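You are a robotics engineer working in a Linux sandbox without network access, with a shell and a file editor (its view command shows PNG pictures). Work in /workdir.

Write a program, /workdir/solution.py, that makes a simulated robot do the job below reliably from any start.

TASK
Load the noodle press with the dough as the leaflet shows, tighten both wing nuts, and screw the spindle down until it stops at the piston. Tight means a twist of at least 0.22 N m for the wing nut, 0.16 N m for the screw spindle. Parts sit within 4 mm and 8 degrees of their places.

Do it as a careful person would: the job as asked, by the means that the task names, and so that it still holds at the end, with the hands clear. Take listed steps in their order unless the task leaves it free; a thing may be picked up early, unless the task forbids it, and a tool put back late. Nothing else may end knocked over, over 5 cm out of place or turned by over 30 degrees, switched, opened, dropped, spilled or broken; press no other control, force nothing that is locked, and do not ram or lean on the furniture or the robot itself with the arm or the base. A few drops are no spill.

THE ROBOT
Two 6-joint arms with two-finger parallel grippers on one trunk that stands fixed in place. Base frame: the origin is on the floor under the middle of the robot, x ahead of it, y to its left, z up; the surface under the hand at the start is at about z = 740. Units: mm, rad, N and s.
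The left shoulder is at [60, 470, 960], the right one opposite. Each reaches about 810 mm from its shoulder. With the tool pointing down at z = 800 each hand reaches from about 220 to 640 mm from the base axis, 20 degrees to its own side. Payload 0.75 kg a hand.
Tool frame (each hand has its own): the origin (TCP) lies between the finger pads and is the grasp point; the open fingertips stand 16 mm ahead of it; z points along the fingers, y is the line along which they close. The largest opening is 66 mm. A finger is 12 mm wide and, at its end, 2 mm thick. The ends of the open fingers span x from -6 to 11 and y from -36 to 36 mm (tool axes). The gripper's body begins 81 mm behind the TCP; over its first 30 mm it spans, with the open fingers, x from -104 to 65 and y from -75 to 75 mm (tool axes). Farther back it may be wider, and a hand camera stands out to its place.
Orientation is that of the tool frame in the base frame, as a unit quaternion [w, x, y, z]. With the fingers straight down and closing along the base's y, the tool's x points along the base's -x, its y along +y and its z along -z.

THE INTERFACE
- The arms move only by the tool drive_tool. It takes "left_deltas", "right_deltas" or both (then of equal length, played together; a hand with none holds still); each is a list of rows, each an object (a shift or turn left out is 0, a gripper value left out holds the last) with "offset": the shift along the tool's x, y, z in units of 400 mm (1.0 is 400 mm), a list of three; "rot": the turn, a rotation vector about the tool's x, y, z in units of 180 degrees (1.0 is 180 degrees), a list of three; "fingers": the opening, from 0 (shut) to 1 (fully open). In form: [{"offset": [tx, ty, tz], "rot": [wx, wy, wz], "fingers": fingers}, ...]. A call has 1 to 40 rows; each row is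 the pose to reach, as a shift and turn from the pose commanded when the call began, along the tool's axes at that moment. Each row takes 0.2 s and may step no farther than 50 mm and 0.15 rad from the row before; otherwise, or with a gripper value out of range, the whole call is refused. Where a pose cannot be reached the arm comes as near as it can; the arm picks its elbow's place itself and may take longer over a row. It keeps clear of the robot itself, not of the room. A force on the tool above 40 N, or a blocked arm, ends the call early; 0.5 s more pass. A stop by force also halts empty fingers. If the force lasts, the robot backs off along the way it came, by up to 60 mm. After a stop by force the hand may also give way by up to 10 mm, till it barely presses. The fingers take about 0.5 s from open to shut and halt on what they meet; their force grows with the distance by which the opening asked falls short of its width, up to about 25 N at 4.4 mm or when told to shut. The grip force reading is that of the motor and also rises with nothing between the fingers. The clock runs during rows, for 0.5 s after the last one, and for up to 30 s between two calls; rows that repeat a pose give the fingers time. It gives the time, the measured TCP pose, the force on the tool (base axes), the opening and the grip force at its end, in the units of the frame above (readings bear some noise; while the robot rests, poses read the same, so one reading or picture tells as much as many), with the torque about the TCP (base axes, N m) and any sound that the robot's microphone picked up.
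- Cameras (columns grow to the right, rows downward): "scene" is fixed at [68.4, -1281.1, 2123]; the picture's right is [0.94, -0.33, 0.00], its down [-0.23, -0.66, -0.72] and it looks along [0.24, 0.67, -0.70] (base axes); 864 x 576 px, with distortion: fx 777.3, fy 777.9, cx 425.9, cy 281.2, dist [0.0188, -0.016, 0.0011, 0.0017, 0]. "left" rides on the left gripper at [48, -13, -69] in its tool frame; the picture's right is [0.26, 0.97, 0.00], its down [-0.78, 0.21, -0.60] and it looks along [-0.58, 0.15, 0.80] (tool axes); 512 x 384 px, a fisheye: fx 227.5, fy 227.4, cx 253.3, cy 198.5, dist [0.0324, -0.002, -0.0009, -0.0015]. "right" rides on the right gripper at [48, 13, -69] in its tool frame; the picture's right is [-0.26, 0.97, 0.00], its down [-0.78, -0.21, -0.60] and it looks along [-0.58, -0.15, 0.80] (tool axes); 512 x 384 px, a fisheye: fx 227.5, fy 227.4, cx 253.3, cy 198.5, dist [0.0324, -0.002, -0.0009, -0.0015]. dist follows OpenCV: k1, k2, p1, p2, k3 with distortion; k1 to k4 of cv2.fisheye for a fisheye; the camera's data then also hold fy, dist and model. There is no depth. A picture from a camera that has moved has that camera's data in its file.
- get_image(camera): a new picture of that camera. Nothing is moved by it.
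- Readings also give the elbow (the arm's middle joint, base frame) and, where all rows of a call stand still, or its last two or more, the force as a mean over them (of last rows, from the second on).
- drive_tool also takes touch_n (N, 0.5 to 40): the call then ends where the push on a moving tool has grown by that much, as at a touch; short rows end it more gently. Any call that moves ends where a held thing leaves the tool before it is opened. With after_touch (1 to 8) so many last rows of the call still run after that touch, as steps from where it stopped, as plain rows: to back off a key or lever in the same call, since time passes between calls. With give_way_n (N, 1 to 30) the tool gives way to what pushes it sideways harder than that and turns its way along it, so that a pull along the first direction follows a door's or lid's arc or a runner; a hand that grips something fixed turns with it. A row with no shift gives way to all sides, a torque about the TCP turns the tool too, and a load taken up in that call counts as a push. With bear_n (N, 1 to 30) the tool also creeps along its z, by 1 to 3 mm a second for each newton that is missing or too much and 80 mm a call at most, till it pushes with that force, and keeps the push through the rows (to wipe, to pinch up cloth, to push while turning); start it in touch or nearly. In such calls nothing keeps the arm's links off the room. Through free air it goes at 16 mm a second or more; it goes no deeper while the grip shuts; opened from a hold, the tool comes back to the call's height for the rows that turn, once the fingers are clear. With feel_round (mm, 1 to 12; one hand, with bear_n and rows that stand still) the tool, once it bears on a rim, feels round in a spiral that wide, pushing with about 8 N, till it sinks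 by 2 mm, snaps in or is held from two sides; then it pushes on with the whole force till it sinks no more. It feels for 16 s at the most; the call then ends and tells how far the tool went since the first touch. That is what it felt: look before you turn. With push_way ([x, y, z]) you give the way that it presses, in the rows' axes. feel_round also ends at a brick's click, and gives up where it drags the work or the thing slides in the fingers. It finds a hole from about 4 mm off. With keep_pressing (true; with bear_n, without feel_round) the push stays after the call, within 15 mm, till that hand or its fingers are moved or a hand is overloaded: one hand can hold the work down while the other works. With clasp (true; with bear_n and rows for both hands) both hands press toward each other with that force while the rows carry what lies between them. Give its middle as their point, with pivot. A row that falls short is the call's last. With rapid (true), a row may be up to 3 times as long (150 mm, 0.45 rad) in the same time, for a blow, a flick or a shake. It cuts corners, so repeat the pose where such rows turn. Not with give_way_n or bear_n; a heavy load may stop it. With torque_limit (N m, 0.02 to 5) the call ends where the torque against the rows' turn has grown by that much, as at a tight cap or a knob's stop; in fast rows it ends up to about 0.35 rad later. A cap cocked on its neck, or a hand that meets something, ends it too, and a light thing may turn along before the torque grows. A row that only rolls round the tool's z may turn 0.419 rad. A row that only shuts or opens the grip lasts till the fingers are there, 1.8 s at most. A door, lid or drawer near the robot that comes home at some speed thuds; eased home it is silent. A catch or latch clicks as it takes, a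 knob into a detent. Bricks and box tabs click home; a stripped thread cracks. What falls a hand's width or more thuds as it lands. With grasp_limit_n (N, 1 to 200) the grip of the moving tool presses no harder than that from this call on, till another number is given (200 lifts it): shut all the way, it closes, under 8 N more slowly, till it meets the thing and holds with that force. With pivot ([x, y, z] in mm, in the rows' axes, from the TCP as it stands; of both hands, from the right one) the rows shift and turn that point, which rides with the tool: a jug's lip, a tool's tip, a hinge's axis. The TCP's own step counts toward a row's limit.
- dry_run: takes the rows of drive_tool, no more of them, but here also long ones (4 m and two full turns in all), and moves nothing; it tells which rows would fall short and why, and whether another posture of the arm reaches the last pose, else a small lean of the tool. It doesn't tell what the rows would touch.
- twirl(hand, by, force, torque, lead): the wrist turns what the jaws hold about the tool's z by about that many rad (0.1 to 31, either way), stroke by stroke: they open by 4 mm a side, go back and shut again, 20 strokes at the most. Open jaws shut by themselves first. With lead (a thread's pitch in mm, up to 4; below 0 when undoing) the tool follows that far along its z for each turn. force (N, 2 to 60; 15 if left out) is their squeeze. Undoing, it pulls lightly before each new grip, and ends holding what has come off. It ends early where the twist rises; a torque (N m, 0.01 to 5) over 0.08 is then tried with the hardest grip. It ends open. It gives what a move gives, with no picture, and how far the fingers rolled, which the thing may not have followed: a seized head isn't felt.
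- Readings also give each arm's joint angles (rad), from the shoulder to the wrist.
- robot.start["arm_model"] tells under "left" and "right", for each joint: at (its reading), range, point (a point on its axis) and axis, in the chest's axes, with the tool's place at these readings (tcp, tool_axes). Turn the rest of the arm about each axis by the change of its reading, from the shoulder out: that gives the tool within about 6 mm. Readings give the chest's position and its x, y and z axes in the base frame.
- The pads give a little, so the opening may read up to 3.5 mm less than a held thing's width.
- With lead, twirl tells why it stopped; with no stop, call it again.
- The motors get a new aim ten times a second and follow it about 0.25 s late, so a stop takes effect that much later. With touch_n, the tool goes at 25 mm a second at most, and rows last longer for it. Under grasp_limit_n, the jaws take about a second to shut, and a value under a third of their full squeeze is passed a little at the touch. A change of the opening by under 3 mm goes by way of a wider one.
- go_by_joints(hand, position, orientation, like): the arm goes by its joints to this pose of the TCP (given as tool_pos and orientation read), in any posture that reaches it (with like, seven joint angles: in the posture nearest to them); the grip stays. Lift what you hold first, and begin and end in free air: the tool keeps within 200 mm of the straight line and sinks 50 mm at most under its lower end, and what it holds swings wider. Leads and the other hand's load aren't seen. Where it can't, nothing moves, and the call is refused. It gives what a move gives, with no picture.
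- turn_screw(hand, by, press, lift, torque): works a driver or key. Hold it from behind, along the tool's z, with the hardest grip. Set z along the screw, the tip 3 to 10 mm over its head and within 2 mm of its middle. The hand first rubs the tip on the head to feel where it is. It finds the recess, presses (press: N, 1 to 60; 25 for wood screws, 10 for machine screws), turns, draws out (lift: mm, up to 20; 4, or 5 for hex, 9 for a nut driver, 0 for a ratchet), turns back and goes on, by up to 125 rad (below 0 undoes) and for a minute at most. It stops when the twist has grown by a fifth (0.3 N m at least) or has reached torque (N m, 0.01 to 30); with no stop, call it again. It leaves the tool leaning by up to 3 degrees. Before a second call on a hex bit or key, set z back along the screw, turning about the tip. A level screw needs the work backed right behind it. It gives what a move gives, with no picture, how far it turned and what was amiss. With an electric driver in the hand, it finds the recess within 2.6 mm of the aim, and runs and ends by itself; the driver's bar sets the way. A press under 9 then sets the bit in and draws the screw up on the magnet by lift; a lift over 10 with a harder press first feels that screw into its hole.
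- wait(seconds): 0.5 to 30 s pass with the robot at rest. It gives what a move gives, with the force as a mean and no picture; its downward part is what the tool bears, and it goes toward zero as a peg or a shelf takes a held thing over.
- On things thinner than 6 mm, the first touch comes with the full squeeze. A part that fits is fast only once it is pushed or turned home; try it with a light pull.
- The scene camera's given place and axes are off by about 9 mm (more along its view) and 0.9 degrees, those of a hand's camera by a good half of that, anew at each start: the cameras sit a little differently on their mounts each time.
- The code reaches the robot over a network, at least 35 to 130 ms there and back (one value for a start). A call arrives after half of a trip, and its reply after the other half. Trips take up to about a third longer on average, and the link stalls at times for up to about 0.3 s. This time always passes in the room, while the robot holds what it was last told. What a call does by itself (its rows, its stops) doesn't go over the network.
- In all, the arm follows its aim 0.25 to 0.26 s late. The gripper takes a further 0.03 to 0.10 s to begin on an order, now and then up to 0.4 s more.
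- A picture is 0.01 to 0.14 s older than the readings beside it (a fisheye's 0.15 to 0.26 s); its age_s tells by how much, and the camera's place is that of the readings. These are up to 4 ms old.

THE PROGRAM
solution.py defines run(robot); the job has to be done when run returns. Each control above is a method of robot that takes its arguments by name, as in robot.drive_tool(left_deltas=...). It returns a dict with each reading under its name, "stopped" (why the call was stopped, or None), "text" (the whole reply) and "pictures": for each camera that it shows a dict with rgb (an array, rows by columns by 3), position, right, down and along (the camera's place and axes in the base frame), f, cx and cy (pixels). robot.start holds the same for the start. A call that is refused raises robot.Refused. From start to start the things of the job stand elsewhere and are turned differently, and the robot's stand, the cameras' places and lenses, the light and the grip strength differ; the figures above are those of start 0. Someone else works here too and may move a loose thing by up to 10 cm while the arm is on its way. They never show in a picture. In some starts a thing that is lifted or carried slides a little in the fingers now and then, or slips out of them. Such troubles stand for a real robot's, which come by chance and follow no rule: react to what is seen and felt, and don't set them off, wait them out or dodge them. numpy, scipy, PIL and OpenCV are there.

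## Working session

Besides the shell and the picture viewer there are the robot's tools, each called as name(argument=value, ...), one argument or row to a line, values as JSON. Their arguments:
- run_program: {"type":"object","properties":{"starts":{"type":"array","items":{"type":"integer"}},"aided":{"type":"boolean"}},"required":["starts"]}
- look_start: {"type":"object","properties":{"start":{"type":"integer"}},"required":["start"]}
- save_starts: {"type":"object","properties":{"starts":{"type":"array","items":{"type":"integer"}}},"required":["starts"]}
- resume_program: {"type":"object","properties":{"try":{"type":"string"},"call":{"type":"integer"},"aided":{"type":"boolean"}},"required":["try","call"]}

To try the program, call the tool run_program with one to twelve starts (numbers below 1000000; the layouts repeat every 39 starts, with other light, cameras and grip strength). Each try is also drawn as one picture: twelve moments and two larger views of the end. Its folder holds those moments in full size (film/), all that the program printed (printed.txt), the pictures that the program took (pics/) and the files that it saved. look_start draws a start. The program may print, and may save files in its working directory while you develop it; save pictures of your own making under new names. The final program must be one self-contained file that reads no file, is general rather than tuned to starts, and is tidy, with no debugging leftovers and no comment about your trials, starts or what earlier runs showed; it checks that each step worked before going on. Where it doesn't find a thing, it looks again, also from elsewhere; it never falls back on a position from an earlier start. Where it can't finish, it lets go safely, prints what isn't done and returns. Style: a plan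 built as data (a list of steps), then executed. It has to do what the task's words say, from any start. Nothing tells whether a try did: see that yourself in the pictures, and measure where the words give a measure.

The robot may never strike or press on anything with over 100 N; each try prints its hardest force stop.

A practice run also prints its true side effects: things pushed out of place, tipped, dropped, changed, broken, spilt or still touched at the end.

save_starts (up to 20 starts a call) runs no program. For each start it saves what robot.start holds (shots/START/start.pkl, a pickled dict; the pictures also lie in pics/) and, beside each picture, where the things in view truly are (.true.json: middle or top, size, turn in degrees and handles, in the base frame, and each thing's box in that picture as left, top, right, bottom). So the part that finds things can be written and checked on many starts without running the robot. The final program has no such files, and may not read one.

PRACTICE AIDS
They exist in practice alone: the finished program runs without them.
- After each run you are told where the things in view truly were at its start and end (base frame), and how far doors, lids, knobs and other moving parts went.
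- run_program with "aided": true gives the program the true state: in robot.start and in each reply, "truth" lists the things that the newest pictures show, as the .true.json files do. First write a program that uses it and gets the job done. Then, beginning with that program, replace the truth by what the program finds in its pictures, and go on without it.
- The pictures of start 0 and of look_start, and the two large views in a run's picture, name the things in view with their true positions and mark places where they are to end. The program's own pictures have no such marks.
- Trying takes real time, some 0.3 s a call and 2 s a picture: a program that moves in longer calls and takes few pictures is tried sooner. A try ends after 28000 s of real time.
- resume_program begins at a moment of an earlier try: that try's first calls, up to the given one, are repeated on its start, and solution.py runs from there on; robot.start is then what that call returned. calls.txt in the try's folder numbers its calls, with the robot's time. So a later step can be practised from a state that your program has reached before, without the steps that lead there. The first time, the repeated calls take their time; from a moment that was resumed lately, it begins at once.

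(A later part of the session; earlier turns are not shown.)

```bash
cd /workdir && cat job.py
```

```text
from geo import *
from kin import *
from est import *
from parts import *
from arm import *
from find import *
from world import *
from plan import *


# ---------------------------------------------------------------- the job

# Places of the left hand for a look over the table (x, y, z, yaw, lean); the right hand mirrors them.
SURVEY = ((330, 330, 1050, 0, 0), (540, 330, 1045, 0, 0.25), (470, 130, 1045, 1.05, 0.2),
          (430, 170, 1045, -0.17, 0.2), (340, 120, 1050, -0.26, 0), (430, 90, 1050, -1.48, 0.1))
TO_FIND = ('barrel', 'dough', 'disc', 'spindle', 'block', 'bar', 'piston', 'saucer', 'leaflet', 'nut 1', 'nut 2')
MOST_LEAD = np.array([8, 8, 0, 0, 0, 0.14])
OFFSETS = lattice((shift_of(X), 4, 33), (shift_of(Y), 4, 33))[:, :3]

# For each thread: the fingertips' height on its hub and the leeway in that, the opening and the lift between strokes,
# the part's height when it is home, and the twist that counts as tight.
Thread = namedtuple('Thread', 'pitch tips leeway opening lift end twist')
THREADS = {'nut': Thread(1.25, 200.0, 2.3, 52, 0, 195, 0.37), 'spindle': Thread(1.75, 254, 4.0, 44, 33, 177, 0.28)}
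STROKE_END, WRIST_END = 1.1, 2.9


def other(hand):
    return 'left' if hand == 'right' else 'right'


def rest_pose(hand):
    return pointing((330, 380 * SIDE[hand], 1050), 0)


class Job:
    def __init__(self, robot):
        self.told = {hand: inverse(read_pose(robot.start, hand)) @ Picture(robot.start['pictures'][hand]).told
                     for hand in SIDE}
        self.estimate = Estimate(self.told)
        self.body, self.world = Body(robot, self.estimate), World(self.estimate)
        self.resting, self.tight, self.home = set(), set(), None

    # ------------------------------------------------------------ moving

    def room(self):
        return Room(self.world.obstacles())

    def route(self, hand, end):
        world, body = self.world, self.body
        load = carry(world.hold, SKINS[kind_of(world.held)]) if world.hand == hand else None
        body.arms[hand].trim[:] = 0
        if body.arms[hand].adrift:
            body.anchor(hand)
        self.resting.discard(hand)
        body.follow({hand: plan_route(self.room(), hand, body.aimed(hand), end, body.width(hand), load) + [end]})

    def rest(self, hand):
        if hand not in self.resting:
            self.route(hand, rest_pose(hand))
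            self.resting.add(hand)

    def travel(self, hand, end):
        self.rest(other(hand))
        self.route(hand, end)

    def open(self, hand, opening=OPEN):
        if abs(self.body.width(hand) - opening) > 2:
            self.body.grip([hand], opening)

    def rise(self, hand, height=RISE):
        self.body.line(hand, lifted(self.body.aimed(hand), height), 9.0)

    # ------------------------------------------------------------ looking

    def find_cameras(self):
        """See where each hand's camera sits, from the fingers wide open and half shut."""
        body = self.body
        body.grip(SIDE, 32)
        narrow = {hand: body.look(hand) for hand in SIDE}
        body.grip(SIDE, OPEN)
        for hand in SIDE:
            wide = body.look(hand) if self.resting else body.first_views[hand]
            tool, share = find_mount([wide, narrow[hand]], inverse(self.told[hand]))
            if share < SURE:
                self.clear()
                raise Trouble('the fingers of the %s hand are not to be made out' % hand)
            self.estimate.set_mount(hand, inverse(tool))

    def views_from(self, hand, poses):
        views = []
        for pose in poses:
            self.travel(hand, pose)
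            self.open(hand)
            views.append(self.body.look(hand))
        return views

    def overview(self, shift=(0, 0, 0)):
        return [view for hand, side in SIDE.items() for view in self.views_from(hand, [
            pointing(np.array([x, side * y, z]) + shift, side * yaw, lean, bearing(hand, (x, side * y)))
            for x, y, z, yaw, lean in SURVEY])]

    def find_stand(self, views):
        world, count = self.world, len(SURVEY)
        if not any(world.find('stand', [views[k]], views) for k in (count - 1, -1, 3, count + 3)):
            raise Trouble('the stand is not to be seen')
        for view in world.best_views(views, 'stand')[:9]:
            world.sight(view, 'stand')

    def survey(self):
        """Look over the table, learn the arms' errors from the stand, and find all the things."""
        world = self.world
        self.clear()
        views = self.overview((-30, 0, 20) if world.slots else (0, 0, 0))
        self.find_stand(views)
        self.home = world.slots['stand']
        world.edge = table_edge(world.sights(views, 'stand'), world.at('stand')[0, 3] - 70)
        for name in TO_FIND:
            world.find(name, views)
        for name in SEATS:
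            self.locate(name)

    def locate(self, name):
        """Look for a thing that is missing: first round where it was last seen, then all over the table."""
        world = self.world
        if name in world.things():
            return
        if name in world.last_seen and name != 'stand':
            place = np.r_[world.last_seen[name][:2, 3], TABLE]
            hand = min(SIDE, key=lambda hand: np.linalg.norm(place - shoulder(hand)))
            if world.find(name, self.views_from(hand, viewpoints(self.room(), hand, place, 220.0, 0.42))):
                return
        views = self.overview((-20, 0, 30))
        if name == 'stand':
            self.find_stand(views)
        elif not world.find(name, views):
            raise Trouble('the %s is not to be seen' % name)

    def confirm(self, view, name, shift):
        """Take in where a thing on the table is now; it is lost if it isn't near its last place."""
        world, pose = self.world, self.world.at(name)
        for doubt in (shift, 3 * shift):
            world.expect_at(name, pose, doubt, doubt / (100 if name == 'stand' else 40))
            if world.sight(view, name) > SURE:
                return
        world.lose(name)

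    def check_hold(self, view):
        if not self.world.sight_held(view):
            raise Trouble('the %s is not to be made out in the fingers' % self.world.held)

    def line_up(self, hand):
        view = self.body.look(hand)
        if self.world.hand == hand:
            self.check_hold(view)
        if self.world.shown(view, 'stand') > 60:
            self.confirm(view, 'stand', 1.5)
        return view

    def vantage(self, hand, pose):
        """A pose over the press; or one beside it, if from there the fingers and their load hide less of the stand."""
        def shown(option):
            return world.shown(self.body.imagine(hand, option), 'stand')

        world, room = self.world, self.room()
        if shown(pose) > 85:
            return pose
        ways = [k * way for way in (pose[:3, 1], np.cross(pose[:3, 1], Z)) for k in (-45, 45)]
        return max([pose] + [option for option in (nudge(pose, shift_of(way + 15 * Z)) for way in ways)
                             if room.merit(hand, [option], self.body.width(hand)) > 7
                             and room.round(carry(option @ world.hold, SKINS[kind_of(world.held)])) > 12], key=shown)

    # ------------------------------------------------------------ taking and placing

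    def take(self, name, plan):
        """Take a part up from where it lies."""
        world, body, hand, grip = self.world, self.body, plan.hand, plan.grip
        if hand is None:
            world.lose(name, 'lies where no hand can take hold of it')
        pose = world.at(name) @ plan.turn
        world.riders.pop(name, None)
        world.expect_at(name, pose, 1, 0.001)

        def target():
            return off_table(world.at(name) @ plan.grasp, grip.floor)

        self.travel(hand, lifted(target(), RISE))
        self.open(hand, grip.opening)
        self.confirm(body.look(hand), name, 3.5)
        body.settle(hand, target(), 2.5, 2.0, RISE - 5)
        self.confirm(body.look(hand), name, 1.5)
        miss = gap(body.tool(hand), target())
        if math.hypot(*miss[:2]) > 2.2 or abs(miss[2]) > 1.8:
            body.settle(hand, target(), 1.8, 1.5)
        hold = squared(inverse(body.tool(hand)) @ world.at(name), grip)
        body.grip([hand], 0, grip.force)
        if not grip.width - 5 < body.width(hand) < grip.width + 3:
            body.grip([hand], grip.opening)
            world.lose(name)
        hold[1, 3] -= carry(hold, Z * (grip.tips + 5))[1]
        world.take_hold(hand, name, grip, hold)
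        self.rise(hand)
        self.check_hold(body.look(hand))

    def fetch(self, name):
        """Take a part so that it can be fitted; if no hand can, first move the stand, or the part to a better place."""
        world = self.world
        self.locate(name)
        plan = plan_carry(world.things(), name)
        at_hand = bool(plan.hand or plan_carry(world.things(), name, to_seat=False).hand)
        if not at_hand or (name == 'disc' and plan.merit < 0):
            if corners := plan_way_aside(world.things(), world.riders, world.edge, name, at_hand):
                self.slide(corners)
                plan = plan_carry(world.things(), name)
        if plan.hand is None or (kind_of(name) == 'nut' and plan.grip.crosswise):
            self.take(name, plan_carry(world.things(), name, to_seat=False))
            self.set_down()
            plan = plan_carry(world.things(), name)
        self.take(name, plan)

    def let_go(self):
        """Open the fingers and draw them off; gives the hand and where the part was let go."""
        world, body, hand, grip = self.world, self.body, self.world.hand, self.world.grip
        pose = body.tool(hand) @ world.hold
        body.grip([hand], grip.release)
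        if body.width(hand) < (grip.width + grip.release) / 2:
            body.grip([hand], 0, grip.force)
            raise Trouble('the fingers have no room to open')
        world.hand = world.held = None
        return hand, pose

    def set_down(self, keep_off=None):
        """Stand the held part on the table: well aside of some points, or else where it can be taken to be fitted.

        Where the hold doesn't allow that, it is let go on the table aslant, to rock upright or to lie there.
        """
        world, hand, name, things = self.world, self.world.hand, self.world.held, self.world.things()
        for slant in (0, 0.3, -0.3, 0.8, -0.8, 1.57, -1.57):
            if places := list(itertools.islice(free_places(world.obstacles(), name, hand, world.hold, slant, world.edge,
                                                           200 if keep_off is None else 400, keep_off), 25)):
                break
        else:
            raise Trouble('there is no free place for the ' + name)
        place, tool = next((entry for entry in places if keep_off is None and SEATS[name].on in things
                            and plan_carry({**things, name: entry[0]}, name, 2.0).hand), places[0])
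        pose = tool @ world.hold
        self.travel(hand, lifted(tool, RISE))
        world.sight_held(self.body.look(hand))
        self.body.settle(hand, lifted(pose, -1) @ inverse(world.hold), 6.0, 2.5, RISE - 5)
        self.let_go()
        world.expect_at(name, place, 2, 0.05)
        self.rise(hand)
        self.confirm(self.body.look(hand), name, 2.5)

    def insert(self, name):
        """Bring the held part over its seat and lower it in; where it stands on the rim, lift it and try beside."""
        world, body, hand, seat = self.world, self.body, self.world.hand, SEATS[name]
        planned = world.hold
        merit, yaw = plan_put(self.room(), world.things(), name, hand, world.grip, planned)
        if merit < -2:
            raise Trouble('the %s is held so that it cannot be fitted' % name)

        def part(height, aside=0 * Z):
            slip = 0 if name == 'bar' else yaw_of(inverse(planned) @ world.hold)
            return nudge(seat_pose(world.things(), name, height, yaw + slip), shift_of(aside))

        def tool(height, aside=0 * Z):
            return part(height, aside) @ inverse(world.hold)

        over = tool(seat.entry + 25)
        lookout = self.vantage(hand, over)
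        self.travel(hand, lookout)
        self.line_up(hand)
        if lookout is not over:
            self.travel(hand, tool(seat.entry + 25))
        above, bias, spread = max(seat.entry, seat.release) + 9, np.zeros(3), np.linalg.norm(OFFSETS, axis=1)
        chance = np.exp(-(spread / 0.8) ** 2 / 2) + 0.04 * np.exp(-(spread / 2.5) ** 2 / 2)
        for count in range(18):
            if count % 3 == 0:
                body.alight(hand, tool(above))
                body.learn(hand, 0.5 if count == 0 else 0.2)
                self.line_up(hand)
            if seat.release > seat.entry:
                body.settle(hand, tool(seat.release), 0.7, 1.3)
                return
            aim = OFFSETS[cv2.GaussianBlur(chance.reshape(33, 33), (0, 0), 2.5).argmax()]
            body.alight(hand, tool(seat.entry - 6.5, aim + bias), 15.0)
            reached = gap(body.tool(hand) @ world.hold, part(seat.entry))[:3]
            if reached[2] < -2.5:
                self.check_hold(body.look(hand))
                pose = body.tool(hand) @ world.hold
                if gap(pose, part(seat.entry))[2] < -2.5 and tilt_of(pose) < 0.1:
                    body.line(hand, tool(seat.release, aim + bias), 5.0)
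                    return
            chance *= 1 - 0.85 * (np.linalg.norm(OFFSETS - reached * [1, 1, 0], axis=1) < seat.play)
            bias += 0.4 * (aim - reached) * [1, 1, 0]
            body.line(hand, lifted(body.aimed(hand), 15.0))
        raise Trouble('the %s does not go in' % name)

    def on_seat(self, name, height, like):
        """A part's pose in the stand's frame when it is at that height on its seat, turned as in a given pose."""
        back = inverse(self.world.at('stand'))
        return back @ seat_pose(self.world.things(), name, height, yaw_of(back @ like))

    def sits(self, name, view, height):
        """Whether a view shows a part on its seat at about that height."""
        world, seat = self.world, SEATS[name]
        spin = 0.001 if name in ROUND else 0.005 if name == 'bar' else 0.08
        if not world.sight_rider(view, name, spin):
            return False
        pose, want = world.riders[name], self.on_seat(name, height, world.at(name))
        miss, blur = gap(pose, want), 2 if seat.on == 'barrel' else 1
        lean = 0.25 if kind_of(name) in THREADS else 0.1 * blur
        if math.hypot(*miss[:2]) > seat.play + 2 * blur or abs(miss[2]) > 3.5 * blur or tilt_of(pose) > lean:
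            return False
        if kind_of(name) not in THREADS:
            world.riders[name] = nudge(want, shift_of(np.clip(miss[:3], -seat.play, seat.play) * [1, 1, 0]))
        return True

    def check_seat(self, name, height):
        """See that a part sits on its seat: from where the last hand is, else from other sides."""
        world, expected = self.world, self.world.riders[name]
        hand = 'right' if 'left' in self.resting else 'left'
        for pose in [None] + viewpoints(self.room(), hand, world.at(name)[:3, 3], 110.0, 0.2):
            if pose is not None:
                self.travel(hand, pose)
                self.open(hand)
            world.riders[name] = expected
            if self.sits(name, self.line_up(hand), height):
                return
        if world.riders[name] is expected:
            world.lose(name)
        raise Misplaced('the %s does not sit right' % name)

    def load(self, name):
        """Bring a part to its seat on the press."""
        world, seat = self.world, SEATS[name]
        self.locate('stand')
        if name in world.riders:
            with contextlib.suppress(Misplaced):
                return self.check_seat(name, seat.rest)
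        if world.held != name:
            self.fetch(name)
        self.insert(name)
        hand, pose = self.let_go()
        world.riders[name] = self.on_seat(name, seat.rest, pose)
        self.rise(hand)
        self.check_seat(name, seat.rest)

    # ------------------------------------------------------------ sliding the press

    def slide(self, corners):
        """Take the stand by both posts and slide it along a way, bearing most of its weight."""
        world, body = self.world, self.body
        grasps = plan_holds(world.things(), world.riders, corners)
        if grasps is None:
            raise Trouble('there is no room to take hold of the stand')
        for hand in SIDE:
            self.rest(hand)
            self.open(hand, POST_OPENING)
        for hand in SIDE:
            self.route(hand, world.at('stand') @ grasps[hand] @ frame(-Z * BACK_OFF))
            self.line_up(hand)
            body.line(hand, world.at('stand') @ grasps[hand], 9.0)
        corners = [world.at('stand'), *corners[1:]]
        body.grip(SIDE, 0)
        posts = {hand: carry(inverse(body.tool(hand)) @ corners[0], (0, side * STUD_SPACING, 135))
                 for hand, side in SIDE.items()}

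        def felt():
            left, right = (carry(body.tool(hand), posts[hand]) for hand in SIDE)
            return upright(*(left + right)[:2] / 2, TABLE, math.atan2(right[0] - left[0], left[1] - right[1]))

        def pull(poses):
            body.follow({hand: [pose @ grasps[hand] for pose in poses + poses[-1:]] for hand in SIDE})

        try:
            if not all(9 < body.width(hand) < 17 for hand in SIDE):
                raise Trouble('the fingers have missed a post')
            borne, lead = [lifted(pose, 6) for pose in corners], np.zeros(6)
            pull(slide_path(corners[:1] + borne[:1], 3.0) + slide_path(borne))
            for _ in range(4):
                miss = gap(felt(), corners[-1])
                if (math.hypot(*miss[:2]) < 2.5 and abs(miss[5]) < 0.035) or max(map(body.force, SIDE)) > 19:
                    break
                lead = np.clip(lead - np.clip(0.8 * miss, -MOST_LEAD / 2, MOST_LEAD / 2), -MOST_LEAD, MOST_LEAD)
                pull([nudge(borne[-1], lead)] * 2)
            pull([lifted(nudge(corners[-1], lead * height / 6), height) for height in (4, 2, 0)])
        finally:
            world.expect_at('stand', felt(), 3, 0.04)
            body.grip(SIDE, POST_OPENING)
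            body.follow({hand: between(body.aimed(hand), body.aimed(hand) @ frame(-Z * BACK_OFF), 5) for hand in SIDE})
        for hand in SIDE:
            self.confirm(body.look(hand), 'stand', 3.0)

    def draw_near(self):
        """Slide the press to where the right hand can stand upright over the screws."""
        world = self.world
        self.locate('stand')
        if in_screwing_reach(world.at('stand'), 4.0):
            return
        corners, blockers = plan_work_spot(world.things(), world.riders, world.edge)
        if corners is None:
            raise Trouble('there is no free place for the press within reach')
        for name in blockers:
            if world.held != name:
                self.locate(name)
                self.take(name, plan_carry(world.things(), name, hands=['right'], to_seat=False))
            self.set_down(swept(corners))
        self.slide(corners)
        if not in_screwing_reach(world.at('stand'), 4.0):
            raise Trouble('the press is not yet within reach')

    def push_home(self):
        """Slide the press back to where it stood."""
        world = self.world
        self.locate('stand')
        for slack in (4, 6, 15):
            home, things = self.estimate.pose(self.home), world.things()
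            miss = gap(things['stand'], home)
            if math.hypot(*miss[:2]) < slack and abs(miss[5]) < slack / 60:
                return
            others = [name for name in world.slots if name != 'stand']
            ways = ways_between(things['stand'], home)
            self.slide(min(ways, key=lambda corners: len(in_the_way(things, others, corners))))

    # ------------------------------------------------------------ screwing

    def wrist(self):
        return read_joints(self.body.reply, 'right')[5]

    def twist(self):
        return self.body.reply['right_wrist_torque'][2]

    def tighten(self, thread, idle):
        """Turn on in small steps with the hardest grip; gives whether the twist has become enough."""
        body = self.body
        body.grip(['right'], 0)
        while self.wrist() < WRIST_END:
            short = idle + thread.twist - self.twist()
            if short < 0:
                body.roll('right', -0.02)
                return True
            body.roll('right', float(np.clip(short / 2, 0.03, 0.12)))
        return False

    def screw_grasp(self, name, leaning=False):
        """The right hand's pose on the hub of a part, upright on its thread or leaning as seen, to begin a stroke."""
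        part, tips = self.world.at(name), TABLE + THREADS[kind_of(name)].tips
        axis = part if leaning else seat_pose(self.world.things(), name, 0, 0)
        x, y, _ = carry(axis, Z * (tips + 8 - axis[2, 3]))
        poses = [upright(x, y, tips, yaw_of(part) + half) @ pinch(0, 0, 0, pad=0.5) for half in (0, math.pi)]
        best_start = STROKE_END - 0.75 * math.pi + self.estimate.offsets('right')[5]
        return min(poses, key=lambda pose: abs(joints_for('right', pose)[5] - best_start))

    def stroke(self, name, idles):
        """Grip a part's hub and turn it to the end of a stroke, or till it is tight; gives whether it is."""
        world, body, thread, first = self.world, self.body, THREADS[kind_of(name)], len(idles) == 1
        grasp = self.screw_grasp(name, first)
        miss = gap(body.tool('right'), grasp)
        if math.hypot(*miss[:2]) > 1.7 or abs(miss[2]) > thread.leeway or abs(miss[5]) > 0.25:
            body.settle('right', grasp, 1.2, 0.7 * thread.leeway, max(miss[2] - 4, 10))
        body.grip(['right'], 0, 15)
        if not 13 < body.width('right') < 22:
            raise Trouble('the fingers have missed the ' + name)
        if np.linalg.norm(gap(grasp, self.screw_grasp(name))[:2]) > 1.5:
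            body.line('right', self.screw_grasp(name))
        start, before, tight = self.wrist(), world.at(name), False
        if body.roll('right', STROKE_END - start, torque_limit=0.12):
            tight = self.tighten(thread, np.median(idles))
        else:
            idles.append(self.twist())
        turned = self.wrist() - start
        height = before[2, 3] - TABLE - thread.pitch * turned / (2 * math.pi)
        world.riders[name] = self.on_seat(name, height, nudge(before, spin_of(-turned * Z)))
        body.grip(['right'], thread.opening)
        return tight

    def screw(self, name):
        """Turn a part down its thread in half turns until it is tight."""
        world, body, hand, thread, idles = self.world, self.body, 'right', THREADS[kind_of(name)], [0.1]
        self.locate('stand')
        if name not in world.riders:
            self.load(name)
        elif name in self.tight:
            with contextlib.suppress(Misplaced):
                return self.check_seat(name, thread.end)
        self.travel(hand, lifted(self.screw_grasp(name), 35))
        self.open(hand, thread.opening)
        for count in range(26):
            if (count == 0 or count % 3 == 1) and not world.sight_rider(self.line_up(hand), name, 0.08):
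                world.lose(name)
            if self.stroke(name, idles):
                self.tight.add(name)
                self.rise(hand)
                return self.check_seat(name, thread.end)
            if thread.lift or gap(body.tool(hand), self.screw_grasp(name))[2] < -thread.leeway:
                self.rise(hand, max(thread.lift, 10))
            body.roll(hand, joints_for(hand, self.screw_grasp(name))[5] - joints_for(hand, body.aimed(hand))[5])
        raise Trouble('the %s does not become tight' % name)

    # ------------------------------------------------------------ ending and mending

    def clear(self):
        for hand in SIDE:
            self.rest(hand)

    def recover(self, trouble):
        """Take the hands off the work after a step has gone wrong, and note what has been let fall."""
        world, body = self.world, self.body
        if world.held and (isinstance(trouble, Slipped) or body.width(world.hand) < world.grip.width - 7):
            name, pose = world.held, body.tool(world.hand) @ world.hold
            world.last_seen[name], world.hand, world.held = upright(*pose[:2, 3], TABLE, yaw_of(pose)), None, None
            with contextlib.suppress(KeyError, Misplaced):
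                seated = self.on_seat(name, SEATS[name].rest, pose)
                if np.linalg.norm(gap(world.at('stand') @ seated, pose)[:2]) < 10:
                    world.riders[name] = seated
        for hand in SIDE.keys() - self.resting:
            if world.hand != hand and (body.reply[hand + '_finger_force'] > 5 or body.width(hand) < 25):
                body.grip([hand], min(max(body.width(hand) + 12, 34), OPEN))
            higher = lifted(body.aimed(hand), 25.0)
            if higher[2, 3] < 1035 and stretch(hand, higher) < 601:
                body.line(hand, higher, 9.0)

    def attempt(self, words, action, *arguments):
        """Do a step, with several tries; gives whether it is done."""
        trouble = None
        for count in range(7):
            try:
                if trouble:
                    self.recover(trouble)
                    if self.world.held and count > 1:
                        self.set_down()
                action(self, *arguments)
                return True
            except Exception as new:
                trouble = new
                print('While trying to %s: %s.' % (words, trouble))
        return False

    def give_up(self):
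        if self.world.held:
            self.set_down()
        self.clear()


PLAN = [
    ('find where the cameras sit on the hands', Job.find_cameras),
    ('find the press and its parts', Job.survey),
    ('lay the disc in the ring', Job.load, 'disc'),
    ('stand the barrel on the disc', Job.load, 'barrel'),
    ('put the dough into the barrel', Job.load, 'dough'),
    ('set the piston on the dough', Job.load, 'piston'),
    ('slide the press within reach for screwing', Job.draw_near),
    ('lay the bridge bar on the posts', Job.load, 'bar'),
    ('set the first wing nut on its stud', Job.load, 'nut 1'),
    ('tighten the first wing nut', Job.screw, 'nut 1'),
    ('set the second wing nut on its stud', Job.load, 'nut 2'),
    ('tighten the second wing nut', Job.screw, 'nut 2'),
    ('set the spindle into the bar', Job.load, 'spindle'),
    ('screw the spindle down to the piston', Job.screw, 'spindle'),
    ('slide the press back to its place', Job.push_home),
    ('take the hands clear', Job.clear),
]


def run(robot):
    job = Job(robot)
    for number, step in enumerate(PLAN):
        if not job.attempt(*step):
            job.attempt('let go and draw back', Job.give_up)
            print('Not done: %s.' % '; '.join(words for words, *_ in PLAN[number:]))
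            return
    print('The press is loaded, and the wing nuts and the spindle are tight.')
```

```bash
cd /workdir && cat plan.py
```

```text
from geo import *
from kin import *
from parts import *
from arm import *


# ---------------------------------------------------------------- room to move

PLATE = box(IRON, (-500, -640, 0), (197, 640, 862))
TENT = Hull(DOUGH, [(x, y, z) for y in (-212, 212) for x, z in ((-98, 0), (75, 268), (100, 0))])
AMPLE, RISE = 12.0, 35.0


@functools.lru_cache(None)
def hand_shape(hand, width):
    """The gripper with its camera and wrist: the faces of each convex piece, and points on their edges."""
    y = -13 * SIDE[hand]
    solids = [solid for solid in fingers_shape(width) if isinstance(solid, Hull)][::2]
    solids += [box(FINGER, (-27, k * (width / 2 + 7), -80), (28, k * (width / 2 + 27), -41)) for k in (-1, 1)]
    solids += [box(FINGER, low, high) for low, high in (
        ((-25, -75, -105), (25, 75, -76)), ((25, y - 15, -98), (66, y + 15, -72)),
        ((-38, -38, -235), (38, 38, -85)), ((-113, -25, -145), (-35, 25, -97)))]
    firsts = np.cumsum([0] + [len(solid.faces) for solid in solids[:-1]])
    return np.vstack([solid.faces for solid in solids]), firsts, skin(solids, 40.0)


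def over_table(hand, pose, width):
    """How near the gripper comes to the table, its fingertips counting as 10 mm shorter."""
    edges = hand_shape(hand, round(width))[2]
    return (carry(pose, edges)[:, 2] - TABLE + 10 * (edges[:, 2] > 0)).min()


def comfort(hand, pose, far=597.0):
    """How easily an arm holds a pose: zero at best, and very low where it can't."""
    q, span = np.abs(joints_for(hand, pose)), stretch(hand, pose)
    if not (215 < span < far and q[1] < 1.185 and q[3] < 2.72 and 0.25 < q[4] < 2.1 and q[5] < 2.72):
        return -999.0
    return -0.7 * q[3] - 0.2 * q[5] - max(0.0, span - 560) / 15 - 40 * max(0.0, q[1] - 1.1)


class Room:
    """All that a hand has to keep clear of."""

    def __init__(self, things, *skip):
        self.points = np.vstack([-1e3 * Z] + [carry(pose, SKINS[kind_of(name)]) for name, pose in things.items()
                                              if name not in skip + ('leaflet',)])
        self.tree = cKDTree(self.points)
        self.walls = [PLATE.faces] + ([TENT.faces @ inverse(things['leaflet'])] if 'leaflet' in things else [])

    def off_walls(self, points):
        return min((points @ faces[:, :3].T + faces[:, 3]).max(axis=1).min() for faces in self.walls)

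    def round(self, points, far=30.0):
        """How near some points come to anything but the table."""
        return min(self.tree.query(points, distance_upper_bound=far)[0].min(), self.off_walls(points), far)

    def round_hand(self, hand, pose, width):
        """How near the gripper and the forearm come to anything; the fingertips may come close to the table."""
        faces, firsts, edges = hand_shape(hand, round(width))
        points = carry(inverse(pose), self.points)
        points = points[(points[:, 2] < 40) & (np.abs(points[:, 1]) < 100) & (np.abs(points[:, 0] + 25) < 115)]
        depths = np.maximum.reduceat(points @ faces[:, :3].T + faces[:, 3], firsts, axis=1)
        elbow, wrist = chain(hand, joints_for(hand, pose))[1][2:4]
        return min(depths.min(initial=25.0), self.off_walls(carry(pose, edges)), over_table(hand, pose, width),
                   self.round(np.linspace(wrist, elbow, 8), 70.0) - 42)

    def merit(self, hand, poses, width):
        """How good some poses are to pass through, by the least room and the least comfort among them."""
        ease = min(comfort(hand, pose, 601) for pose in poses)
        return ease if ease < -99 else ease / 2 + min([AMPLE] + [self.round_hand(hand, pose, width) for pose in poses])


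def eased(poses, shift=38.0, spin=0.125):
    """Where along a list of poses, from 0 to 1, the rows lie that start and end gently."""
    steps = np.array([gap(b, a) for a, b in zip(poses, poses[1:])])
    cost = np.maximum(np.linalg.norm(steps[:, :3], axis=1) / shift, np.linalg.norm(steps[:, 3:], axis=1) / spin)
    run = np.r_[0, np.cumsum(cost + 1e-6)]
    count = np.arange(1, math.ceil(run[-1]) + 4)
    speed = np.minimum(np.minimum(count, count[::-1]), 3)
    return np.interp(np.cumsum(speed) / speed.sum() * run[-1], run, np.linspace(0, 1, len(poses)))


ARCHES = list(itertools.product((0, 25, 50, 110, 190, 300), (0, 110, 240), (0, 130), (0, 130, 240, -130, -240)))


def arch(hand, start, end, height, back, inward, front):
    """Rows along a curve in the joints' space; it bulges up, back along the tool, inward, and at its end along x."""
    def handle(pose, front):
        rise = min(max(start[2, 3], end[2, 3]) + height - pose[2, 3], 2.5 * height)
        outward = unit((pose[:3, 3] - shoulder(hand)) * [1, 1, 0])
        return nudge(pose, shift_of(rise * Z - back * pose[:3, 2] - front * X - inward * outward))

    def along(times):
        weights = [((1 - t) ** 3, 3 * t * (1 - t) ** 2, 3 * t * t * (1 - t), t ** 3) for t in times]
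        return [chain(hand, joints)[0] for joints in weights @ knots]

    knots = np.array([joints_for(hand, pose) for pose in (start, handle(start, 0), handle(end, front), end)])
    return along(eased(along(np.linspace(0, 1, 25))))


def plan_route(room, hand, start, end, width, load=None):
    """Rows along a low arch that leaves room for the hand and for the points of its load, slower where it is tight."""
    def room_at(pose):
        q, points = np.abs(joints_for(hand, pose)), None if load is None else carry(pose, load)
        free = np.inf if load is None else min(room.round(points), points[:, 2].min() - TABLE)
        strained = q[1] > 1.21 or q[4] < 0.12 or max(q[3], q[5]) > 2.9
        return min(free, room.round_hand(hand, pose, width)) - 99 * strained

    def cost(bulge):
        return np.abs(bulge) @ ((1, 1, 1, 1.5) if load is None else (2, 1.5, 0.7, 0.5)) / 70

    ends, best = [(pose, min(room_at(pose), 13.0)) for pose in (start, end)], (-np.inf, None, None, None)
    fewest = len(arch(hand, start, end, 0, 0, 0, 0))
    for bulge in sorted(ARCHES, key=cost):
        if -cost(bulge) < best[0]:
            break
        poses = arch(hand, start, end, *bulge)
        frees = [room_at(pose) for pose in poses]
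        needs = [min(22.0, *(free - 1 + 0.12 * np.linalg.norm(gap(pose, other)[:3]) for other, free in ends))
                 for pose in poses]
        spare = min(np.subtract(frees, needs))
        merit = min(spare, 0) - cost(bulge) - max(len(poses) - fewest - 8, 0) / 10
        best = max(best, (merit, spare, poses, frees), key=lambda entry: entry[0])
    _, spare, poses, frees = best
    if spare < -12 and min(frees) < 5:
        raise Trouble('no clear way for the %s hand' % hand)
    return [row for a, b, free in zip([start] + poses, poses, frees)
            for row in between(a, b, rows_needed(a, b, max(2 * free - 10, 10), 1))]


def viewpoints(room, hand, place, distance, best_lean):
    """Poses from which a hand's camera sees a place, each from another side."""
    toward, poses = bearing(hand, place), []
    for swing, aside in ((0, 0), (1.3, -0.7), (-1.3, 0.7)):
        leans = sorted(np.arange(0.2, 1.0, 0.1), key=lambda lean: abs(lean - best_lean))
        for lean, back in itertools.product(leans, (distance, distance + 60, distance + 120)):
            pose = pointing(place, toward + swing, lean, toward + aside) @ frame(-Z * back)
            if comfort(hand, pose) > -99 and room.round_hand(hand, pose, OPEN) > 22:
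                poses.append(pose)
                break
    return poses


# ---------------------------------------------------------------- how each part is held, and where it goes

# Heights are those of the fingertips over a part's foot; cost is how much less a grip is liked;
# askew is the most by which the pads leave a part leaning toward one of them, in degrees.
Grip = namedtuple('Grip', 'tips ahead width opening release force ways leans floor cost along crosswise askew',
                  defaults=((-63, 63), 1.0, 0, 0, False, 5))
GRIPS = {
    'disc': [Grip(-3, 11.5, 53, 66, 63, 200, 24, (-49, 35), -1.5),
             Grip(0, 11.5, 48, 62, 63, 200, 24, (-49, 35), cost=5, along=16)],
    'barrel': [Grip(50, 8, 53.6, 66, 62, 200, 24, (-77, 77))],
    'dough': [Grip(29, 8, 44, 62, 53, 15, 24, (-77, 77))],
    'piston': [Grip(27, 8, 17.8, 42, 28, 200, 24, (-112, 112)), Grip(11, 10, 48.2, 64, 58, 200, 24, (133, 161))],
    'bar': [Grip(2, 11, 25, 46, 38, 200, 2)],
    'nut': [Grip(3, 10, 17.7, 40, 34, 200, 2), Grip(9, 10, 39, 56, 52, 15, 2, (-77, 77), 0.0, 9, crosswise=True)],
    'spindle': [Grip(68, 6, 18, 44, 34, 200, 2), Grip(72, 6, 12.8, 40, 30, 200, 2, cost=6.5, along=26, askew=18),
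                Grip(33, 8, 12, 34, 28, 200, 2, (-77, 77), cost=14, crosswise=True)],
}

# A seat lies y aside of the middle of the thing it is on. Heights over the table are those of a part's foot:
# where it enters, where it is let go, and where it comes to rest.
Seat = namedtuple('Seat', 'on y entry release rest play yaws')
ANY_YAW = np.radians(np.arange(-180, 180, 10))
SEATS = {
    'disc': Seat('stand', 0, RING_TOP, RING_TOP + 4.5, LEDGE, 1.2, ANY_YAW),
    'barrel': Seat('stand', 0, RING_TOP, 85.5, 87, 0.9, ANY_YAW),
    'dough': Seat('barrel', 0, 157, 138, 87, 2.5, ANY_YAW),
    'piston': Seat('barrel', 0, 157, 134, 132, 0.9, ANY_YAW),
    'bar': Seat('stand', 0, STUD_TOP, SHOULDER - 0.5, SHOULDER, 0.9, np.radians([-90, 90])),
    'nut 1': Seat('stand', STUD_SPACING, STUD_TOP, 201, 202, 0.8, np.radians([-120, -90, -60])),
    'nut 2': Seat('stand', -STUD_SPACING, STUD_TOP, 201, 202, 0.8, np.radians([60, 90, 120])),
    'spindle': Seat('bar', 0, 201, 187, 188, 1.0, ANY_YAW),
}
Carry = namedtuple('Carry', 'merit hand grip turn grasp yaw', defaults=[None] * 5)


def pinch(tips, ahead, lean, side=0.0, pad=4.0):
    """The tool's pose on a thing's axis: fingertips at that height, closing along y, leant about y and then about x."""
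    axes = turn(X * side) @ pointing((0, 0, 0), 0, lean)[:3, :3]
    lowest = min((axes @ [x, 0, 15.3])[2] for x in (-1, 9))
    return frame(Z * (tips - lowest + 14 * abs(side)) - axes @ [pad, 0, ahead] * [1, 1, 0], axes)


def squared(hold, grip):
    """A hold after the pads have turned the part as nearly square to them as they do."""
    askew, pads = math.asin(hold[1, 2]), frame((4, 0, grip.ahead))
    excess = askew - np.clip(askew, *np.radians([-grip.askew, grip.askew]))
    return pads @ frame(axes=turn(unit(np.cross(Y, hold[:3, 2])) * excess)) @ inverse(pads) @ hold


def off_table(pose, floor):
    """The tool's pose, raised as far as its fingertips need to be that high over the table."""
    return lifted(pose, max(0.0, TABLE + floor - carry(pose, [(-1, 0, 15.3), (9, 0, 15.3)])[:, 2].min()))


def seat_pose(things, name, height, yaw):
    """A part's pose at that height over its seat."""
    stand, seat = things['stand'], SEATS[name]
    x, y, _ = carry(inverse(stand), things[seat.on][:3, 3])
    return stand @ upright(x, y + seat.y, height, yaw)


def plan_put(room, things, name, hand, grip, hold):
    """The best turn of a held part on its seat, after its merit."""
    seat = SEATS[name]
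    heights = seat.release + 6, seat.release + RISE, seat.entry + 25
    return max((room.merit(hand, [seat_pose(things, name, height, yaw) @ inverse(hold) for height in heights],
                           grip.release), yaw) for yaw in seat.yaws)


def like_turns(name, ways):
    """The turns that leave a part as it looks: about its axis, and for some end over end."""
    turns = [upright(0, 0, 0, 2 * math.pi * k / ways) for k in range(ways)]
    if name in ('disc', 'barrel', 'dough'):
        turns += [frame(Z * SHAPES[name][0].length, turn(X * math.pi)) @ spin for spin in turns]
    return turns


def plan_carry(things, name, least=-16.0, hands=tuple(SIDE), to_seat=True):
    """The hand and the grasp that leave the most room where a part is taken and where it goes, with the least lean."""
    room, best = Room(things, name), Carry(least)
    options = [(grip.cost + abs(lean) / 12 + 1.5 * (lean > 10) + abs(side) / 2.5, *np.radians([lean, side]), grip)
               for grip in GRIPS[kind_of(name)] for lean in range(grip.leans[0], grip.leans[1] + 1, 7)
               for side in range(-18, 19, 6) if abs(side) <= grip.askew or not (to_seat or name in ROUND)]
    for (cost, lean, side, grip), hand in itertools.product(sorted(options, key=lambda option: option[0]), hands):
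        if AMPLE - cost < best.merit + 0.5:
            break
        turns = like_turns(name, grip.ways)
        spot = upright(-np.sign(lean) * grip.along, 0, 0, grip.crosswise * math.pi / 2)
        grasp = spot @ pinch(grip.tips, grip.ahead, lean, side)
        takes = [off_table(things[name] @ like @ grasp, grip.floor) for like in turns]
        merits = np.array([room.merit(hand, [pose, lifted(pose, RISE)], grip.opening)
                           if pose[2, 2] < -0.3 and abs(pose[2, 1]) < 0.5 else -999 for pose in takes])
        if merits.max() > max(best.merit + cost, 0):
            if to_seat:
                merit, yaw = plan_put(room, things, name, hand, grip, inverse(grasp))
                roll = joints_for(hand, seat_pose(things, name, SEATS[name].entry, yaw) @ grasp)[5]
            else:
                merit, yaw, roll = np.clip(over_table(hand, STANDING @ grasp, OPEN) - 6, 1, AMPLE), 0.0, 0.0
            k = np.argmax(merits - [0.5 * abs(joints_for(hand, pose)[5] - roll) + 20 * abs(pose[2, 1])
                                    for pose in takes])
            if min(merit, merits[k]) > max(best.merit + cost, 0):
                best = Carry(min(merit, merits[k]) - cost, hand, grip, turns[k], grasp, yaw)
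    return best


# ---------------------------------------------------------------- sliding the press

POST_OPENING, BACK_OFF = 38.0, 45.0


def slide_path(corners, pace=12.0):
    """The stand's poses from corner to corner, a row for each."""
    return [pose for a, b in zip(corners, corners[1:]) for pose in between(a, b, rows_needed(a, b, pace, 0.05))]


def with_stand_at(things, riders, pose):
    moved = pose @ inverse(things['stand'])
    return {name: moved @ place if name == 'stand' or name in riders else place for name, place in things.items()}


def plan_post_grasp(things, riders, hand, corners):
    """The best grasp on a hand's post for the whole way, in the stand's frame, after its merit."""
    side, best = SIDE[hand], (-99.0, None)
    path = corners[:1] + slide_path(corners, 60.0)
    rooms = [Room(with_stand_at(things, riders, pose)) for pose in path]
    for height, lean, heading in itertools.product((135, 120), (-40, -55, -70, 40, 55, 70), range(35, 111, 15)):
        yaw = math.radians(-side * heading + 180 * (lean < 0))
        grasp = upright(0, side * STUD_SPACING, 0, yaw) @ pinch(height, 6, math.radians(lean))
        merit = np.inf
        for k, (room, pose) in enumerate(zip(rooms, path)):
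            backs = (0, BACK_OFF) if k in (0, len(path) - 1) else (0,)
            merit = min(merit, room.merit(hand, [pose @ grasp @ frame(-Z * back) for back in backs], POST_OPENING))
            if merit <= best[0]:
                break
        best = max(best, (merit, grasp), key=lambda entry: entry[0])
    return best


def ways_between(start, goal):
    """The stand's ways to a goal, as lists of corners: straight, or round one corner."""
    return ([start, goal], [start, upright(goal[0, 3], start[1, 3], TABLE, yaw_of(start)), goal],
            [start, upright(start[0, 3], goal[1, 3], TABLE, yaw_of(goal)), goal])


def swept(corners):
    """Points of the stand's lower part all along a way, and of the table under it at the end."""
    legs = SKINS['stand'][SKINS['stand'][:, 2] < 100][::3]
    return np.vstack([carry(pose, legs) for pose in slide_path(corners)[1:]] + [carry(corners[-1], legs * [1, 1, 0.1])])


def in_the_way(things, names, corners):
    """Those of the named things that the stand would come too near on its way."""
    points, first = swept(corners), carry(corners[0], SKINS['stand'])
    rooms = {name: Room({name: things[name]}) for name in names}
    return [name for name, room in rooms.items() if room.round(points) < min(14.0, room.round(first) - 1)]


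def plan_holds(things, riders, corners):
    """Each hand's grasp for sliding the stand along a way, or None."""
    grasps = {hand: plan_post_grasp(things, riders, hand, corners) for hand in SIDE}
    if any(merit <= 2 for merit, _ in grasps.values()):
        return None
    return {hand: grasp for hand, (_, grasp) in grasps.items()}


def in_screwing_reach(stand, slack=0.0):
    """Whether the right hand, pointing straight down, reaches both studs and well over the spindle."""
    spots = carry(stand, [(0, STUD_SPACING, 245), (0, -STUD_SPACING, 245), (0, 0, 305)])
    return all(380 < stretch('right', pointing(spot, 0)) < 592 + slack for spot in spots)


def spots_round(start, edge, far_x, far_y, far_turn):
    """Places for the stand with all feet on the table; the nearest first."""
    steps = lattice((shift_of(X), far_x, far_x // 10 + 1), (shift_of(Y), far_y, far_y // 10 + 1),
                    (spin_of(Z), far_turn, round(8 * far_turn) + 1))
    steps = sorted(steps, key=lambda step: np.linalg.norm(step[:2]) + 60 * abs(step[5]))
    spots = (nudge(start, step) for step in steps)
    return (spot for spot in spots if carry(spot, SKINS['stand'])[:, 0].min() > edge + 18)


SMALL_PARTS = ('bar', 'nut 1', 'nut 2')


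def plan_work_spot(things, riders, edge):
    """The way to a place where the rest can be fitted, and the small parts that have to be set aside for it."""
    others, best = [name for name in things if name != 'stand' and name not in riders], (np.inf, None, None)
    spots = filter(in_screwing_reach, spots_round(things['stand'], edge, 260, 300, 0.25))
    for count, spot in enumerate(itertools.islice(spots, 40)):
        if count > best[0]:
            break
        layout = with_stand_at(things, riders, spot)
        ways = [(in_the_way(things, others, corners), corners) for corners in ways_between(things['stand'], spot)]
        ways = [(blockers, corners) for blockers, corners in ways if set(blockers) <= set(SMALL_PARTS)]
        if not ways:
            continue
        blockers, corners = min(ways, key=lambda way: len(way[0]))
        if count + 20 * len(blockers) >= best[0]:
            continue
        for name in SMALL_PARTS:
            if name not in blockers and plan_carry(layout, name, 4.0).hand is None:
                blockers.append(name)
            layout[name] = seat_pose(layout, name, SEATS[name].rest, math.pi / 2)
        cost = count + 20 * len(blockers) + 4 * max(0.0, 6 - plan_carry(layout, 'spindle').merit)
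        staying = {name: pose for name, pose in things.items() if name not in blockers}
        if cost < best[0] and plan_holds(staying, riders, corners):
            best = (cost, corners, blockers)
    return best[1:]


def plan_way_aside(things, riders, edge, name, to_seat):
    """The stand's shortest way to a place where it lets a part be taken, or be fitted too; or None.

    Once the barrel is filled, it stays within reach for screwing.
    """
    start, others = things['stand'], [other for other in things if other != 'stand' and other not in riders]
    if name in riders or not plan_carry({other: things[other] for other in others}, name, to_seat=False).hand:
        return None
    spots = (spot for spot in spots_round(start, edge, 160, 160, 0.5)
             if 'piston' not in riders or in_screwing_reach(spot))
    for spot in itertools.islice((spot for spot in spots if not in_the_way(things, others, [start, spot])), 1, 400):
        if (plan_carry(with_stand_at(things, riders, spot), name, 1.0 if to_seat else -13.0, to_seat=to_seat).hand
                and plan_holds(things, riders, [start, spot])):
            return [start, spot]
    return None


def free_places(things, name, hand, hold, slant, edge, aside, keep_off=None):
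    """Where a held part can be put on the table at that slant, and the tool's pose there; first about so far aside."""
    room, points = Room(things, name), SKINS[kind_of(name)]
    taken = cKDTree(np.vstack([room.points] + ([] if keep_off is None else [keep_off])) * [1, 1, 0])
    for step in sorted(lattice((shift_of(X), 210, 15), (shift_of(Y), 210, 15)), key=np.linalg.norm):
        for yaw in np.radians(range(-150, 180, 60)):
            place = upright(370 + step[0], aside * SIDE[hand] + step[1], TABLE, yaw)
            pose, outline = place @ frame(axes=turn(hold[1, :3] * slant)), carry(place, points)
            tool = lifted(pose, TABLE - carry(pose, points)[:, 2].min()) @ inverse(hold)
            if (outline[:, 0].min() > max(edge + 40, 270) and np.abs(outline[:, 1]).max() < 540
                    and room.off_walls(outline) > 50 and taken.query(outline * [1, 1, 0])[0].min() > 45
                    and room.merit(hand, [tool, lifted(tool, RISE)], OPEN) > 6):
                yield place, tool
                break
```

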